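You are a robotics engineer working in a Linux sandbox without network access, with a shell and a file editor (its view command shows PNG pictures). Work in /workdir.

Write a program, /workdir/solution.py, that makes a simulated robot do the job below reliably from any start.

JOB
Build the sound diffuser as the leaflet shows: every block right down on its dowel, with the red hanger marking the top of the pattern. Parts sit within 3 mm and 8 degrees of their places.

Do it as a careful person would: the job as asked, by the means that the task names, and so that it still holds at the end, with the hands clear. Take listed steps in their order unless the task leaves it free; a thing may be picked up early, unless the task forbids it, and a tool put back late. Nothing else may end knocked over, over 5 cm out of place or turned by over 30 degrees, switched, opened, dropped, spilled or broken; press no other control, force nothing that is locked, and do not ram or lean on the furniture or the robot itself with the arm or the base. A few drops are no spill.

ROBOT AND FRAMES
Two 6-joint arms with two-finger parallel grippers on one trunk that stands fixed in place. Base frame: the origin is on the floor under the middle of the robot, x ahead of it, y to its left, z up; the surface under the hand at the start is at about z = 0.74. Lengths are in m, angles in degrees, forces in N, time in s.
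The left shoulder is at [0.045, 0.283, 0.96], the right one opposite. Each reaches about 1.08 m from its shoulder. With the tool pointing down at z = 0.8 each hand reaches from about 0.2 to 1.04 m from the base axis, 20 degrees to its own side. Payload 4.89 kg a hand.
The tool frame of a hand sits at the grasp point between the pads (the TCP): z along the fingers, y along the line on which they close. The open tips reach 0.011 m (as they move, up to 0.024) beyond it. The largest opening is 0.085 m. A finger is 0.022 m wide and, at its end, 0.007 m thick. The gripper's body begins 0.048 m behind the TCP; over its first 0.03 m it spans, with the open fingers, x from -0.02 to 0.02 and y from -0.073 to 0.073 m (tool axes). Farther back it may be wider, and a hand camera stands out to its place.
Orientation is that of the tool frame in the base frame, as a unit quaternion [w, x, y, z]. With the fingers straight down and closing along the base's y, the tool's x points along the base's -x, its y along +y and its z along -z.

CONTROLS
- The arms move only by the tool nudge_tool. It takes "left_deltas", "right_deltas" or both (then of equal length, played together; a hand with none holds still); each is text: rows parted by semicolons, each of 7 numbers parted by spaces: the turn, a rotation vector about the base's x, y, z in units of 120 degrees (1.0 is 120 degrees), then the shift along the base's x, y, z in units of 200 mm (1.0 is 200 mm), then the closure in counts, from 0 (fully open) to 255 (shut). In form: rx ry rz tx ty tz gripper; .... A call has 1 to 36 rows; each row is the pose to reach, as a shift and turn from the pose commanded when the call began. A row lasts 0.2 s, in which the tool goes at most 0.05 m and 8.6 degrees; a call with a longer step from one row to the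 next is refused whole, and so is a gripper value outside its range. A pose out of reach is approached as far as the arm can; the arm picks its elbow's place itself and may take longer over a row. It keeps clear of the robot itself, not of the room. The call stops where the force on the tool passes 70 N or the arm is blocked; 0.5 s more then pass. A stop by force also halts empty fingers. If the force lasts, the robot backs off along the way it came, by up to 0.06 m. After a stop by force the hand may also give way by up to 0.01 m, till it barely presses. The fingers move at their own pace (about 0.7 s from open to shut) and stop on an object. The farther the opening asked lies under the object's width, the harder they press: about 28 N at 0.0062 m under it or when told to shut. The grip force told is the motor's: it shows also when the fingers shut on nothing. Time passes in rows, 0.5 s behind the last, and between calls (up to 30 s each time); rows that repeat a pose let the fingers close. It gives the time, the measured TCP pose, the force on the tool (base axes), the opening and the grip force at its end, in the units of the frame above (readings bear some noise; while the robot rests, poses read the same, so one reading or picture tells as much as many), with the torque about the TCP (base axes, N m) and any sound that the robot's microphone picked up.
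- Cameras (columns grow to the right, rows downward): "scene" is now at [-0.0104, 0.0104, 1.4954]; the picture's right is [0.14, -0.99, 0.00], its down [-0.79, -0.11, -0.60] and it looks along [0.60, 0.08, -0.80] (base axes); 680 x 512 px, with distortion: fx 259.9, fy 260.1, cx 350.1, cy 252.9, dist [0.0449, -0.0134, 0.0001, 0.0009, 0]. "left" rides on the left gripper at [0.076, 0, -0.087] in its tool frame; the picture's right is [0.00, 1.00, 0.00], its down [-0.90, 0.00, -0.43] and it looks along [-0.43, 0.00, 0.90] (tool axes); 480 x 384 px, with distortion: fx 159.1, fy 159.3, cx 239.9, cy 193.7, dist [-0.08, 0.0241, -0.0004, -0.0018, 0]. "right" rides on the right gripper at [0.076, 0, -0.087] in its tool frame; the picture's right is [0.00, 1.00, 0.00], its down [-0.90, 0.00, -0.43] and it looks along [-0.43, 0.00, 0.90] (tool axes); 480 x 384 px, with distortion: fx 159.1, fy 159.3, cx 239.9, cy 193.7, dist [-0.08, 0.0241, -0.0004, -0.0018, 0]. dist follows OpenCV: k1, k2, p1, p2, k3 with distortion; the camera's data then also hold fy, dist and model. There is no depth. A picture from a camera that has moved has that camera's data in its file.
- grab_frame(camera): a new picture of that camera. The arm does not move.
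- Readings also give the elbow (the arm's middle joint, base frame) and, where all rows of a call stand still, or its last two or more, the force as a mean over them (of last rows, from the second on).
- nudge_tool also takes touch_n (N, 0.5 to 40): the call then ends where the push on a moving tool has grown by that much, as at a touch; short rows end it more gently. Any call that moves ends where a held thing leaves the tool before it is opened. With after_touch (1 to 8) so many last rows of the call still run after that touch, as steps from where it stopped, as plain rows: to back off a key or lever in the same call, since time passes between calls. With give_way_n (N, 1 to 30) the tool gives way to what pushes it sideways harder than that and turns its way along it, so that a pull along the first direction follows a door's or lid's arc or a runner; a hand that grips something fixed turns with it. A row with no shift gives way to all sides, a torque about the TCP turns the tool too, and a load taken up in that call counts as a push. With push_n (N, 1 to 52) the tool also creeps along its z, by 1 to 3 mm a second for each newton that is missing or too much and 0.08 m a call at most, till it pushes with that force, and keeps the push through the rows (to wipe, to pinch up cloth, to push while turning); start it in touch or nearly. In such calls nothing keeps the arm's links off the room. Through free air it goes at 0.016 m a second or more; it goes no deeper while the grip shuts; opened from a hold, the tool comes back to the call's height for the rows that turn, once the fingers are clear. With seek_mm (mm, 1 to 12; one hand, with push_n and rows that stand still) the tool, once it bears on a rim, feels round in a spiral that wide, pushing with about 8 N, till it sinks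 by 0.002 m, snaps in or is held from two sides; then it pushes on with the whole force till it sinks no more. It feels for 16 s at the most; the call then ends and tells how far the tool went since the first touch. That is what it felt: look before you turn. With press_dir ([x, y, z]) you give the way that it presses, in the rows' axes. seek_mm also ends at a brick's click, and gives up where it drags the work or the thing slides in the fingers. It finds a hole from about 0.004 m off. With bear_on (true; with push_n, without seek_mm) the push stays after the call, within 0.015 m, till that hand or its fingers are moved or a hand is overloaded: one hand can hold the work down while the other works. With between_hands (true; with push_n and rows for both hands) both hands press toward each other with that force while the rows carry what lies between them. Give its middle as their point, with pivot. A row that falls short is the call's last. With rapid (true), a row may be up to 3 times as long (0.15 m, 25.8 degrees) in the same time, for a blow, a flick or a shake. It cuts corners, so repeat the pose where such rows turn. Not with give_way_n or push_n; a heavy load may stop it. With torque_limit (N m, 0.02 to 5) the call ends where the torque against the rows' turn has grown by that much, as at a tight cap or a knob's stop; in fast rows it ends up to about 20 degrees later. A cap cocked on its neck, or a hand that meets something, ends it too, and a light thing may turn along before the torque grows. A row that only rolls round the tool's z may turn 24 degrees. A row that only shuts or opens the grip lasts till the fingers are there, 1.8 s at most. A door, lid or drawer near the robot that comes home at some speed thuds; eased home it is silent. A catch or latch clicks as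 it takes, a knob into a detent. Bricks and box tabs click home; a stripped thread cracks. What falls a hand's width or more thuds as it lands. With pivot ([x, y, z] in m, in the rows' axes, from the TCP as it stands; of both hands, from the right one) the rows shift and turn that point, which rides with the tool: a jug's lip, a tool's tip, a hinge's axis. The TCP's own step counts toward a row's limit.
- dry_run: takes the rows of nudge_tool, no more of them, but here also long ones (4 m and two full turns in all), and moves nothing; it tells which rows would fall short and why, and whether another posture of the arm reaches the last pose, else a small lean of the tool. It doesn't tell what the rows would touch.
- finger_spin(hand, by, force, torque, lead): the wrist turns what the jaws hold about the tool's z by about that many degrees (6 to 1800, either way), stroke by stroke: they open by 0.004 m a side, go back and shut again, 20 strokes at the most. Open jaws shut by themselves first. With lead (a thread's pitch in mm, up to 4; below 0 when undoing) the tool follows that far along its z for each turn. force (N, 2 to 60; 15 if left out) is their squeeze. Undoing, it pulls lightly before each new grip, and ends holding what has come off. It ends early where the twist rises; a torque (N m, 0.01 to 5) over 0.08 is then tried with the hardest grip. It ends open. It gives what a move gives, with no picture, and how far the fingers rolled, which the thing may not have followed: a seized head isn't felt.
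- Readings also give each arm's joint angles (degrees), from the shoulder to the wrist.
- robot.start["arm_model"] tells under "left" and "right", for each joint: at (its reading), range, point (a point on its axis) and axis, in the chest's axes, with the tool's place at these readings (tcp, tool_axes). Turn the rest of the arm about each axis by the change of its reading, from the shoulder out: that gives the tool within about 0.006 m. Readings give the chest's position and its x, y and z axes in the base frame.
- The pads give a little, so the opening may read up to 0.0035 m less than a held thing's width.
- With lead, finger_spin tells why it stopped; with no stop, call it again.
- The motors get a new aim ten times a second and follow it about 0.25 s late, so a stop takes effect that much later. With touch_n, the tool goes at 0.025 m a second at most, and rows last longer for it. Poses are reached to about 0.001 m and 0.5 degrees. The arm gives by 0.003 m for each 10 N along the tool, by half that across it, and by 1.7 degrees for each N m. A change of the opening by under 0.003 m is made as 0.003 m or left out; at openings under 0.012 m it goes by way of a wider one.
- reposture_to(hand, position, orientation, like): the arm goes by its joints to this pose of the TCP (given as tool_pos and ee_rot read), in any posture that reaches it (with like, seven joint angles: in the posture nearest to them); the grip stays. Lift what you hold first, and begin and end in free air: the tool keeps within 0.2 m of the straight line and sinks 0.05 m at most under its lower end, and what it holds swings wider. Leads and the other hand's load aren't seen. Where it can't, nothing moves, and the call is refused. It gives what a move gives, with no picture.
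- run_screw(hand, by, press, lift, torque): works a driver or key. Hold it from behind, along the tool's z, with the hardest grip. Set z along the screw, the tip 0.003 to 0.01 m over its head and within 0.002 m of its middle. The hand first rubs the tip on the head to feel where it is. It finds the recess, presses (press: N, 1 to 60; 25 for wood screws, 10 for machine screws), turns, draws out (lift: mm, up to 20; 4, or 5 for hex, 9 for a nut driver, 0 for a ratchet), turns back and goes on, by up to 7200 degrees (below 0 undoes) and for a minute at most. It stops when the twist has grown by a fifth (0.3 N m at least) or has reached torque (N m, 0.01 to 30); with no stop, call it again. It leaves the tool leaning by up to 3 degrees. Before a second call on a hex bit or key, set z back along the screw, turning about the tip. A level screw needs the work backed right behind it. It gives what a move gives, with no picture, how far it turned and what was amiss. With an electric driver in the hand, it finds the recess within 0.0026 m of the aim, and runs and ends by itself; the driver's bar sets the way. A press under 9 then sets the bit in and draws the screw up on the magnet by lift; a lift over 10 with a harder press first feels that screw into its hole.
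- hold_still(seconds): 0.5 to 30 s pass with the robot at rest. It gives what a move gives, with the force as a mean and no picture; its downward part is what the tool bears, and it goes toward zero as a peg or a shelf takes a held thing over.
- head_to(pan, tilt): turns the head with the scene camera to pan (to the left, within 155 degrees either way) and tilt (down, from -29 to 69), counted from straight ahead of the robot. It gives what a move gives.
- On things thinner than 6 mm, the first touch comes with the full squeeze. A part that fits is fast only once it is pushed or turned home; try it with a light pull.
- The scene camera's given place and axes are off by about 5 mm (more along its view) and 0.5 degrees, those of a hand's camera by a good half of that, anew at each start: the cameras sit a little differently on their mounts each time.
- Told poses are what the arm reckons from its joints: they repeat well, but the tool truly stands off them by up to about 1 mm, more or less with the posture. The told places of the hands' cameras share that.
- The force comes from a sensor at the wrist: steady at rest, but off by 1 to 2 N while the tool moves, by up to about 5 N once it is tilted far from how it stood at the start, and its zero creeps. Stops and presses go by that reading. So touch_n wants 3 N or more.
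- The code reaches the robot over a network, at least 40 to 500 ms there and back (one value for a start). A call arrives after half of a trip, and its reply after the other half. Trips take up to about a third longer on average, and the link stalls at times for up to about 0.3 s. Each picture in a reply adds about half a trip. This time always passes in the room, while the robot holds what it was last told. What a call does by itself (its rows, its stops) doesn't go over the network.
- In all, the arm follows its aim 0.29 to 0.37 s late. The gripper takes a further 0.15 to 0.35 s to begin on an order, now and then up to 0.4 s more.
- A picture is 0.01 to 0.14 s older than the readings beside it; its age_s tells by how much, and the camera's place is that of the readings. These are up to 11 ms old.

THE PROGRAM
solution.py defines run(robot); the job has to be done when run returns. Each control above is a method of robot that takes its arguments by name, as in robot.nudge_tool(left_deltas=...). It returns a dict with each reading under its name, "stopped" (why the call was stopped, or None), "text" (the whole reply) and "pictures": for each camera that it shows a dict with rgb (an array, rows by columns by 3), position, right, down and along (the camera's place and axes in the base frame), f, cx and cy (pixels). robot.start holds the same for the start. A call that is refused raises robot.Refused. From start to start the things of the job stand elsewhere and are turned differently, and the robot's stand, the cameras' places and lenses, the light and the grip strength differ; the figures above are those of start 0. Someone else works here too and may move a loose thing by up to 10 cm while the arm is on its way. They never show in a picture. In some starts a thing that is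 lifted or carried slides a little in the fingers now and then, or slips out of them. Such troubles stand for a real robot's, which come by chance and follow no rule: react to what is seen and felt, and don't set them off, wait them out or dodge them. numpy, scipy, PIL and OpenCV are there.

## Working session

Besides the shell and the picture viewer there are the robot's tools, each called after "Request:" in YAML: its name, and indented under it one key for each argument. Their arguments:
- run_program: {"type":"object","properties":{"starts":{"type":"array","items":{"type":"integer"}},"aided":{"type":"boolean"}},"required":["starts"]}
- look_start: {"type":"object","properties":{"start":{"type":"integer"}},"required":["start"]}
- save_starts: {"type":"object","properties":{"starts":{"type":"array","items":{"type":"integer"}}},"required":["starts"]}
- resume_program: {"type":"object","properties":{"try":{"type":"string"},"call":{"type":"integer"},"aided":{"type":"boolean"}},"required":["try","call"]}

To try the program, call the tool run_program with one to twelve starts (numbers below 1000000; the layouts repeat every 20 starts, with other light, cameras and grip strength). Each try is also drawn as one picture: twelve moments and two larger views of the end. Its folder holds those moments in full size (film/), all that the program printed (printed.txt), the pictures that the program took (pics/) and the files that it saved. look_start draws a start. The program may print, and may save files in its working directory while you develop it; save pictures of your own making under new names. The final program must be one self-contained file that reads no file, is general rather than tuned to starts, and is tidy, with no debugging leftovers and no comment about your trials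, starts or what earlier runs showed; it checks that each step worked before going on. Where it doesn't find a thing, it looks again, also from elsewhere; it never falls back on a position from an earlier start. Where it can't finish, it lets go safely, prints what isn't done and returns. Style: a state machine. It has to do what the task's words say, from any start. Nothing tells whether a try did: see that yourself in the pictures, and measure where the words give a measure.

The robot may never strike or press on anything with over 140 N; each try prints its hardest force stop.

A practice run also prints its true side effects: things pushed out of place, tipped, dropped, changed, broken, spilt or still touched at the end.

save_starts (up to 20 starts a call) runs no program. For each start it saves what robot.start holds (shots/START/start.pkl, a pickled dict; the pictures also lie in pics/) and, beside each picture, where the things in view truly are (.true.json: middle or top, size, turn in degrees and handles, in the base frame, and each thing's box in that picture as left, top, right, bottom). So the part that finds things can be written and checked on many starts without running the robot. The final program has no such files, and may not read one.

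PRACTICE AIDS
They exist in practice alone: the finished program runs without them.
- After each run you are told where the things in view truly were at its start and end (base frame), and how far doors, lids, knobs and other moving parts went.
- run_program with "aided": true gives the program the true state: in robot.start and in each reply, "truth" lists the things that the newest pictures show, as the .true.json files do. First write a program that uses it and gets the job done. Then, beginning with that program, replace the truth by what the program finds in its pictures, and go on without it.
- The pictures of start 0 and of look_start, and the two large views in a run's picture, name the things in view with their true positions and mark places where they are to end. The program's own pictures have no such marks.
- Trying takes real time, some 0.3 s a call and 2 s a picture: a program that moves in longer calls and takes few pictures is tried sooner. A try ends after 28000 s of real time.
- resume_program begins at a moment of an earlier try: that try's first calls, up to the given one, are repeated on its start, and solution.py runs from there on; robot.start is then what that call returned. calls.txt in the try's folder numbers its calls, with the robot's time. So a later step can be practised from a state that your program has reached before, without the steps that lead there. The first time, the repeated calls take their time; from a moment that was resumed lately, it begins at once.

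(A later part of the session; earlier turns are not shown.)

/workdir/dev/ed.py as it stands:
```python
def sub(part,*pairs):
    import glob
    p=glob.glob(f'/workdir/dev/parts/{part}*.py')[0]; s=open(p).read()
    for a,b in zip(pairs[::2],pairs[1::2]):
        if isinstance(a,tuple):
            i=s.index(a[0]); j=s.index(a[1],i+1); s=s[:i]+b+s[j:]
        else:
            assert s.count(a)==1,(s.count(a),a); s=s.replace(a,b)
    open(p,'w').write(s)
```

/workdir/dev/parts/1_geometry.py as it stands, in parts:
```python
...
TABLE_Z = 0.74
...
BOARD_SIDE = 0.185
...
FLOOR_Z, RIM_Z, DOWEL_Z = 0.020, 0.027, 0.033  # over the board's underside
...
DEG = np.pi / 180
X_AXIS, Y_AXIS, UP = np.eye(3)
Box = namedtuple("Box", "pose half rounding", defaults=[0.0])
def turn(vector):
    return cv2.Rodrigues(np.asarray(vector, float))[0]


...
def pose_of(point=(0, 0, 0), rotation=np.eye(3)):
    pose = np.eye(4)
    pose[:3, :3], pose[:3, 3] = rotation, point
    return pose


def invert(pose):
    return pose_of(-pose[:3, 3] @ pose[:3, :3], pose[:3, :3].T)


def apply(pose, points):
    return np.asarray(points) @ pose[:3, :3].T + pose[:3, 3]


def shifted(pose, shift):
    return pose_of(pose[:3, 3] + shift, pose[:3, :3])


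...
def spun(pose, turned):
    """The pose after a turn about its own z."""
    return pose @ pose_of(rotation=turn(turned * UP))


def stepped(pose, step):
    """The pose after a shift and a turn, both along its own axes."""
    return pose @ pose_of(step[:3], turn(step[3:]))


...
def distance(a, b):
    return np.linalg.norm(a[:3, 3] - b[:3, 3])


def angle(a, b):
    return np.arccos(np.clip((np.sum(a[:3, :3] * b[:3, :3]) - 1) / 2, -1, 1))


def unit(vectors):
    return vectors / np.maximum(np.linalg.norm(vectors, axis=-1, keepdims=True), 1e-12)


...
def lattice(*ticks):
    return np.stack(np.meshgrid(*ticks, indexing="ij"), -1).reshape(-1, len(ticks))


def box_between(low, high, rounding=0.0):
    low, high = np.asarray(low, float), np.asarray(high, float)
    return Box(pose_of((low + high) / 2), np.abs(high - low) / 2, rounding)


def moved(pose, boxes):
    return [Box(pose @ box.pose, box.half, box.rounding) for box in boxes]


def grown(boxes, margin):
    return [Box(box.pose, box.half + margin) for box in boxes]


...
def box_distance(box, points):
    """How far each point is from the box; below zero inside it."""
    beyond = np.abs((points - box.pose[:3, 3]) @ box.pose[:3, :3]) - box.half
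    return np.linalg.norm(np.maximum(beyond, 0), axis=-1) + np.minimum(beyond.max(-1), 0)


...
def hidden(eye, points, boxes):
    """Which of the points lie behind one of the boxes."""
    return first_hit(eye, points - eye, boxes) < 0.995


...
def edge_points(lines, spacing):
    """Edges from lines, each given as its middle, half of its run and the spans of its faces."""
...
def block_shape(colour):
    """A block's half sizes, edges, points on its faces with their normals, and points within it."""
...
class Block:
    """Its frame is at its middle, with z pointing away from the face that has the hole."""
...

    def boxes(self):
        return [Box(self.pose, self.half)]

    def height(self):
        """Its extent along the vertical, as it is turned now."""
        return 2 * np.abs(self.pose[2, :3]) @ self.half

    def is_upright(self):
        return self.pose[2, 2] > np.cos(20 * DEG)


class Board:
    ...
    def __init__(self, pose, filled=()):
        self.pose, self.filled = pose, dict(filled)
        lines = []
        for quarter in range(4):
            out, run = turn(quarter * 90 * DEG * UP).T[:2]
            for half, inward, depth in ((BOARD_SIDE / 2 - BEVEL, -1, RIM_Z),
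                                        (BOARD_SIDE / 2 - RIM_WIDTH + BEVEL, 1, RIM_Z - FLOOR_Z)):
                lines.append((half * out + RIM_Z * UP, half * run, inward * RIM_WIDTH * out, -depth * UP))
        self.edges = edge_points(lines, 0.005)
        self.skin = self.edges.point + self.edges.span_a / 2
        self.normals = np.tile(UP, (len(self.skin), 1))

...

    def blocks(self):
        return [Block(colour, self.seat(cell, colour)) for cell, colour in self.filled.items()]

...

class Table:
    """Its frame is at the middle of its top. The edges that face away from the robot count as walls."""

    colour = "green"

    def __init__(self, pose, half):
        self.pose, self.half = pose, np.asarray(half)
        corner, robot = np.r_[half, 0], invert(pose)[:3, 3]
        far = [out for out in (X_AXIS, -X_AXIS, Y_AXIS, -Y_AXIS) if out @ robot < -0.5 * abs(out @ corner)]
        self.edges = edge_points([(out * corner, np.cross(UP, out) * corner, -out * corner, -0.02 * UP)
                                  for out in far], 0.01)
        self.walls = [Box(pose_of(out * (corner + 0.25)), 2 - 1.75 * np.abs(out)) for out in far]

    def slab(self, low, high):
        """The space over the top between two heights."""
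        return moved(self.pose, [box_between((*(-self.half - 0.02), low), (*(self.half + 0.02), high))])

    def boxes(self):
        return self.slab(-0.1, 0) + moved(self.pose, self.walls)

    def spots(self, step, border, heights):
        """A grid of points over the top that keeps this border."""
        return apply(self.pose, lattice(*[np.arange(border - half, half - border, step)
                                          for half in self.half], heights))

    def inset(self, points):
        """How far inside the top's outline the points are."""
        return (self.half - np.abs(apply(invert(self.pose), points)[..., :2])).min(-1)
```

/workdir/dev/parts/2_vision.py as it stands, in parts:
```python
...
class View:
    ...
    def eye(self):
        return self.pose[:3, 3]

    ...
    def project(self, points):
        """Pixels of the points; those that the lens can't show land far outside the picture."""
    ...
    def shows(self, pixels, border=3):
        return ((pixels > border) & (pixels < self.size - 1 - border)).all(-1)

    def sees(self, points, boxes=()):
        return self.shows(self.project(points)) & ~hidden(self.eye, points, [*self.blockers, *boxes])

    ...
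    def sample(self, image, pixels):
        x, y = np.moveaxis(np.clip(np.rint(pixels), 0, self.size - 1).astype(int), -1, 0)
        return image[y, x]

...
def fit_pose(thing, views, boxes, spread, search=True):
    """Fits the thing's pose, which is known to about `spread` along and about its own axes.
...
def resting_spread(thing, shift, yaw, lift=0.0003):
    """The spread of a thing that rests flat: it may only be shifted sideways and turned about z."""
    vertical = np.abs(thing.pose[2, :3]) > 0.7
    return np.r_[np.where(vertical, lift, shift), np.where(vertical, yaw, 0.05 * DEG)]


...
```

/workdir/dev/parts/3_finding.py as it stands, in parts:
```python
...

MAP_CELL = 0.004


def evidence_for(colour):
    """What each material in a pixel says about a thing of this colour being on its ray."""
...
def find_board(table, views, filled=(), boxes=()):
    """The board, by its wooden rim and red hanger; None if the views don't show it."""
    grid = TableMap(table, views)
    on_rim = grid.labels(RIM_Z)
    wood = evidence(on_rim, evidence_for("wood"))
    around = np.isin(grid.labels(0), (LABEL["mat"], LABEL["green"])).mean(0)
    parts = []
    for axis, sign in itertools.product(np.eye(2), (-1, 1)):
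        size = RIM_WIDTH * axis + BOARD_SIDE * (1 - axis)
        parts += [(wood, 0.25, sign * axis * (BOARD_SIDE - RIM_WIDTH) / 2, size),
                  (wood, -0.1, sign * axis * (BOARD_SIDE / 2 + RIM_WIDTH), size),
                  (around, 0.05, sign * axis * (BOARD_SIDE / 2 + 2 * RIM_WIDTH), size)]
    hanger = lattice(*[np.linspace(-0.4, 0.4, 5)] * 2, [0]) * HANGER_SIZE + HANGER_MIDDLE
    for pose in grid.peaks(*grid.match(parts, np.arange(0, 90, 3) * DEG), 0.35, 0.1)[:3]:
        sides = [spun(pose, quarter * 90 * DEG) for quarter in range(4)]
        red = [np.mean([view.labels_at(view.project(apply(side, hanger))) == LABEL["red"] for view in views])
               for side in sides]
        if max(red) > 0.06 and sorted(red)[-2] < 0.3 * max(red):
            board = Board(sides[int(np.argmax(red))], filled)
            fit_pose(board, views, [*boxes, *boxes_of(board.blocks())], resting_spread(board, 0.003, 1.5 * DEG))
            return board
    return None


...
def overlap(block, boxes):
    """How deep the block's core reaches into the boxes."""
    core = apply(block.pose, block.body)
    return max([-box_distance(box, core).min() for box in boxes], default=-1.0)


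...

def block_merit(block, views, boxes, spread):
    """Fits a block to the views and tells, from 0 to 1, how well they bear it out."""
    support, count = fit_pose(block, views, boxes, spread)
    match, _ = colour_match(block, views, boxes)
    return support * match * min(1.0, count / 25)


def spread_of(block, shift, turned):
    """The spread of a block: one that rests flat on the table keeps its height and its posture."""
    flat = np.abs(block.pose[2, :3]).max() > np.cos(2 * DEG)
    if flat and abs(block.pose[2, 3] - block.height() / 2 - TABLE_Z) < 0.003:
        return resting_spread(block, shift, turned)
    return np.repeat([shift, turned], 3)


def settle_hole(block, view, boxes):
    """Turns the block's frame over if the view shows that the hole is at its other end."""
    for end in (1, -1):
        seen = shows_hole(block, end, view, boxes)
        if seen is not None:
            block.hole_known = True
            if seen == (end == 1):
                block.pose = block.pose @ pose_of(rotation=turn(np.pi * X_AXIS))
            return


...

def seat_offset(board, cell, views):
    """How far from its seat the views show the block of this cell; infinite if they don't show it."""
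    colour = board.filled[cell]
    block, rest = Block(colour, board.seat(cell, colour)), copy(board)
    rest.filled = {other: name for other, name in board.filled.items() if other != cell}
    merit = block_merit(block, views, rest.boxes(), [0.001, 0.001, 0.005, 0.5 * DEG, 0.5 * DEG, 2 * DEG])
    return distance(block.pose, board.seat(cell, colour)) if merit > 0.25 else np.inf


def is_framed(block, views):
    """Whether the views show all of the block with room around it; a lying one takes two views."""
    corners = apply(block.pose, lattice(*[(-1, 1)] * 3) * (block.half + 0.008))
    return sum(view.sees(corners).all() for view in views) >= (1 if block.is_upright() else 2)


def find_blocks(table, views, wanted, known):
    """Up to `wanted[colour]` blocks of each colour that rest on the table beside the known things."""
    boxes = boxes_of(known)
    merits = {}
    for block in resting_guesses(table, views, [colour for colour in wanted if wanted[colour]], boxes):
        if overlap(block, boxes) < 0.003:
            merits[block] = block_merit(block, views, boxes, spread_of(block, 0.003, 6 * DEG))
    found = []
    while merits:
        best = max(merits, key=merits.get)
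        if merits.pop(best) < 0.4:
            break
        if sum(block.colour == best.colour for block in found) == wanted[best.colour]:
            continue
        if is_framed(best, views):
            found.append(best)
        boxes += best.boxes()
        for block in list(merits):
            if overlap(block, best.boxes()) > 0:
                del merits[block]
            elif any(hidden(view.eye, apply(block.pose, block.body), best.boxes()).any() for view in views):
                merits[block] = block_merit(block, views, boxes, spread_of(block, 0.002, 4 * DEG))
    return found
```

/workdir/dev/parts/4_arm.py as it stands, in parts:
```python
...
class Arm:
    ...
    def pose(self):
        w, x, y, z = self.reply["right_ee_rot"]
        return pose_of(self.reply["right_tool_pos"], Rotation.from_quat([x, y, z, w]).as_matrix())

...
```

View /workdir/pics/a.png

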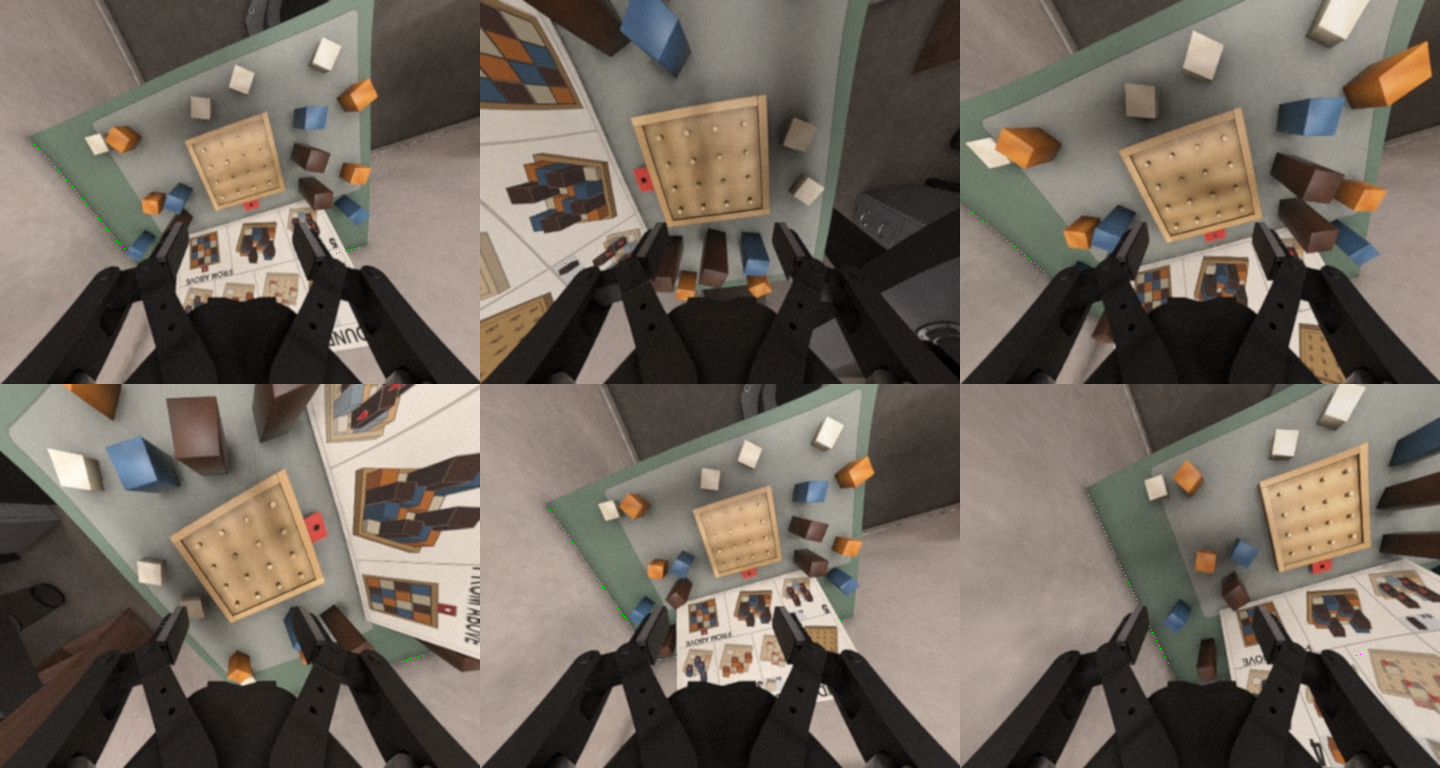

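```bash
cd /workdir/dev; cat > e3.py <<'EOF'
from ed import sub
import re
p='/workdir/dev/parts/1_geometry.py'; s=open(p).read(); s=s[:s.index('class Table:')]+'''class Table:
    """Its frame is at the middle of its top."""

    def __init__(self, pose, half):
        self.pose, self.half = pose, np.asarray(half)

    def slab(self, low, high):
        """The space over the top, and a little around it, between two heights."""
        return moved(self.pose, [box_between((*(-self.half - 0.02), low), (*(self.half + 0.02), high))])

    def boxes(self):
        return self.slab(-0.1, 0)

    def spots(self, step, border, heights):
        """A grid of points over the top that keeps this border."""
        ticks = [np.arange(border - half, half - border, step) for half in self.half]
        return apply(self.pose, lattice(*ticks, heights))

    def inset(self, points):
        """How far inside the top's outline the points are."""
        return (self.half - np.abs(apply(invert(self.pose), points)[..., :2])).min(-1)


class Walls:
    """They are taken to rise from those edges of the table that face away from the robot."""

    colour = "green"

    def __init__(self, table):
        self.pose = table.pose
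        corner, robot = np.r_[table.half, 0], invert(table.pose)[:3, 3]
        far = [out for out in (X_AXIS, -X_AXIS, Y_AXIS, -Y_AXIS) if out @ robot < -0.5 * abs(out @ corner)]
        self.edges = edge_points([(out * corner, np.cross(UP, out) * corner, -out * corner, -0.02 * UP)
                                  for out in far], 0.01)
        self.slabs = [Box(pose_of(out * (corner + 0.25)), 2 - 1.75 * np.abs(out)) for out in far]

    def boxes(self):
        return moved(self.pose, self.slabs)


'''
open(p,'w').write(s)
sub('1','''    def boxes(self):
        outer, inner = BOARD_SIDE / 2''','''    def without(self, cell):
        """The board as it would be with this cell empty."""
        board = copy(self)
        board.filled = {other: colour for other, colour in self.filled.items() if other != cell}
        return board

    def boxes(self):
        outer, inner = BOARD_SIDE / 2''',
'''    def blocks(self):
        return [Block(colour, self.seat''','''    def misfit(self, cell, block):
        """How far the block is from its seat on this cell: the distance and the angle."""
        seat = self.seat(cell, block.colour)
        return distance(block.pose, seat), min(angle(block.pose, pose) for pose in quarter_turns(seat))

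    def blocks(self):
        return [Block(colour, self.seat''',
'''def stepped(pose, step):''','''def quarter_turns(pose):
    return [spun(pose, quarter * 90 * DEG) for quarter in range(4)]


def stepped(pose, step):''',
'''        for quarter in range(4):
            rim = box_between((inner, -outer, 0), (outer, outer, RIM_Z))
            boxes += moved(spun(np.eye(4), quarter * 90 * DEG), [rim])
''','''        for side in quarter_turns(np.eye(4)):
            boxes += moved(side, [box_between((inner, -outer, 0), (outer, outer, RIM_Z))])
''',
'''        for quarter in range(4):
            out, run = turn(quarter * 90 * DEG * UP).T[:2]
''','''        for side in quarter_turns(np.eye(4)):
            out, run = side[:3, :2].T
''')
sub('3','sides = [spun(pose, quarter * 90 * DEG) for quarter in range(4)]','sides = quarter_turns(pose)',
'            block.hole_known = True\n','',
('def seat_offset','def is_framed'),'''def off_seat(board, cell, views, boxes):
    """The block of a filled cell if the views show it clearly raised or turned, else None."""
    colour, boxes = board.filled[cell], boxes + board.without(cell).boxes()
    seat, spread = board.seat(cell, colour), np.repeat([0.001, 0.7 * DEG], 3)
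    seated = block_merit(Block(colour, seat), views, boxes, spread, search=False)
    if seated > SURE_MERIT:
        return None
    guesses = [Block(colour, shifted(spun(seat, yaw * DEG), lift * UP))
               for yaw, lift in itertools.product(range(0, 90, 15), (0, DOWEL_Z - FLOOR_Z))]
    merits = [block_merit(block, views, boxes, spread * [1, 1, 3, 1, 1, 6]) for block in guesses]
    best = guesses[int(np.argmax(merits))]
    clear = max(merits) > max(SURE_MERIT, seated + 0.2)
    return best if clear and not is_seated(board, cell, best) else None


def is_seated(board, cell, block):
    offset, turned = board.misfit(cell, block)
    return offset < SEAT_OFFSET and turned < SEAT_TURN


''',
'''def block_merit(block, views, boxes, spread):''','''class Traces:
    """Where the views show a colour that none of the known things accounts for."""

    def __init__(self, colour, views, boxes, alike):
        """`boxes` are all the known things, `alike` those among them that may show this colour."""
        self.colour, self.views, self.boxes = colour, views, boxes
        self.ranges = [view.ranges(boxes, 2) for view in views]
        self.votes = []
        for view, ranges in zip(views, self.ranges):
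            votes = evidence_for(colour)[view.labels]
            explained = view.ranges(grown(alike, 0.002), 2) <= ranges
            self.votes.append(cv2.GaussianBlur(np.where(explained, np.minimum(votes, 0), votes), (0, 0), 1))

    def votes_at(self, points):
        """For each view, its votes for the colour being at the points; none for points out of sight."""
        for view, ranges, votes in zip(self.views, self.ranges, self.votes):
            pixels = view.project(points)
            reached = np.linalg.norm(points - view.eye, axis=-1) < view.sample(ranges, pixels) + 0.003
            yield view.sample(votes, pixels) * (reached & view.shows(pixels, 0))

    def spots(self, table, count):
        """The likeliest middles of unknown blocks, best first."""
        heights = np.arange(0.008, 0.2, 0.008)
        points = table.spots(0.008, 0, heights).reshape(len(np.arange(-table.half[0], table.half[0], 0.008)),
                                                        -1, len(heights), 3)
        votes = np.array(list(self.votes_at(points)))
        solid = ndimage.uniform_filter(votes.mean(0) + 0.5 * votes.min(0), 3) - heights
        peak = (solid == ndimage.maximum_filter(solid, 9)) & (solid > 0.15)
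        return points[peak][np.argsort(-solid[peak])[:count]]

    def guesses(self, spot, random):
        """Blocks near the spot, turned in any way, whose outlines cover most of the traces."""
        half, _, _, _, body = block_shape(self.colour)
        faces = random.choice(3, 250, p=1 / half / np.sum(1 / half))
        normals = np.eye(3)[faces] * random.choice((-1, 1), (250, 1))
        skin = half * np.where(normals, normals, random.uniform(-1, 1, (250, 3)))
        near = [box for box in self.boxes if box_distance(box, spot) < 0.08]

        def score(rotations, middles):
            points, facing = skin @ rotations.mT + middles[:, None], normals @ rotations.mT
            cover = sum((votes * np.maximum((unit(view.eye - points) * facing).sum(-1), 0)).mean(1)
                        for view, votes in zip(self.views, self.votes_at(points)))
            core = body[::3] @ rotations.mT + middles[:, None]
            sunk = sum(np.maximum(-box_distance(box, core), 0).mean(1) for box in near)
            return cover / len(self.views) - 40 * sunk

        rotations = Rotation.from_quat(random.normal(size=(600, 4))).as_matrix()
        middles = spot + random.normal(0, 0.008, (600, 3))
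        scores = score(rotations, middles)
        for count, share in zip(np.geomspace(60, 6, 14).astype(int), np.geomspace(1, 0.15, 14)):
            best = np.argsort(-scores)[:count]
            parents = np.repeat(best, 240 // count)
            turns = Rotation.from_rotvec(random.normal(0, 12 * DEG * share, (len(parents), 3))).as_matrix()
            tried = turns @ rotations[parents], middles[parents] + random.normal(0, 0.006 * share, (len(parents), 3))
            tried_scores = score(*tried).reshape(count, -1)
            winners = tried_scores.argmax(1) + np.arange(count) * tried_scores.shape[1]
            better = tried_scores.max(1) > scores[best]
            rotations, middles, scores = rotations[best], middles[best], np.maximum(scores[best], tried_scores.max(1))
            rotations[better], middles[better] = tried[0][winners[better]], tried[1][winners[better]]
        blocks = [Block(self.colour, pose_of(middle, rotation)) for rotation, middle in zip(rotations, middles)]
        for block in blocks:
            if block.pose[2, 2] < 0:
                block.turn_over()
        return blocks


def block_merit(block, views, boxes, spread, search=True):''',
'support, count = fit_pose(block, views, boxes, spread)\n','support, count = fit_pose(block, views, boxes, spread, search)\n',
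'                block.pose = block.pose @ pose_of(rotation=turn(np.pi * X_AXIS))\n','                block.turn_over()\n',
'MAP_CELL = 0.004\n','MAP_CELL = 0.004\nFAIR_MERIT, SURE_MERIT = 0.4, 0.6\nSEAT_OFFSET, SEAT_TURN = 0.004, 5 * DEG\n')
sub('1','''    def is_upright(self):''','''    def turn_over(self):
        """Takes the hole to be at the other end."""
        self.pose = self.pose @ pose_of(rotation=turn(np.pi * X_AXIS))

    def is_flat(self):
        """Whether it stands or lies flat on the table."""
        level = np.abs(self.pose[2, :3]).max() > np.cos(2 * DEG)
        return level and abs(self.pose[2, 3] - self.height() / 2 - TABLE_Z) < 0.003

    def is_upright(self):''')
sub('3',('    flat = np.abs(block.pose[2, :3]).max()','def settle_hole'),'''    return resting_spread(block, shift, turned) if block.is_flat() else np.repeat([shift, turned], 3)


''')
p='/workdir/dev/parts/3_finding.py'; s=open(p).read(); s=s[:s.index('def is_framed')]+'''def is_framed(block, views):
    """Whether the views show all of the block with room around it: one if it stands, else two."""
    corners = apply(block.pose, lattice(*[(-1, 1)] * 3) * (block.half + 0.008))
    return sum(view.sees(corners).all() for view in views) >= (1 if block.is_flat() and block.is_upright() else 2)


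def confirm_blocks(guesses, views, wanted, boxes, least_merit):
    """Those guesses that the views bear out best, up to `wanted[colour]` of each colour."""
    def merit(block, shift, turned):
        handicap = 0 if block.is_flat() else 0.1
        return block_merit(block, views, boxes, spread_of(block, shift, turned)) - handicap

    merits = {block: merit(block, 0.003, 6 * DEG) for block in guesses if overlap(block, boxes) < 0.003}
    found = []
    while merits:
        best = max(merits, key=merits.get)
        if merits.pop(best) < least_merit:
            break
        if sum(block.colour == best.colour for block in found) == wanted[best.colour]:
            continue
        if is_framed(best, views):
            found.append(best)
        boxes = boxes + best.boxes()
        for block in list(merits):
            if overlap(block, best.boxes()) > 0:
                del merits[block]
            elif any(hidden(view.eye, apply(block.pose, block.body), best.boxes()).any() for view in views):
                merits[block] = merit(block, 0.002, 4 * DEG)
    return found


'''
open(p,'w').write(s)
EOF
python3 e3.py; python3 -c "import numpy; print(numpy.__version__)"; tail -c 300 parts/2_vision.py | cat -A | tail -4; head -c 200 parts/4_arm.py
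```

```text
2.3.5
                view.pose = view.told @ mount$
    return mount, np.mean(found & (np.abs(errors) < 0.8))$
$
$
# ----------------------------------------------------------------------------------------- the arm

SHOULDER = np.array([0.06, -0.42, 0.96])  # where the first two axes of the right arm cross
UPPER_A
```

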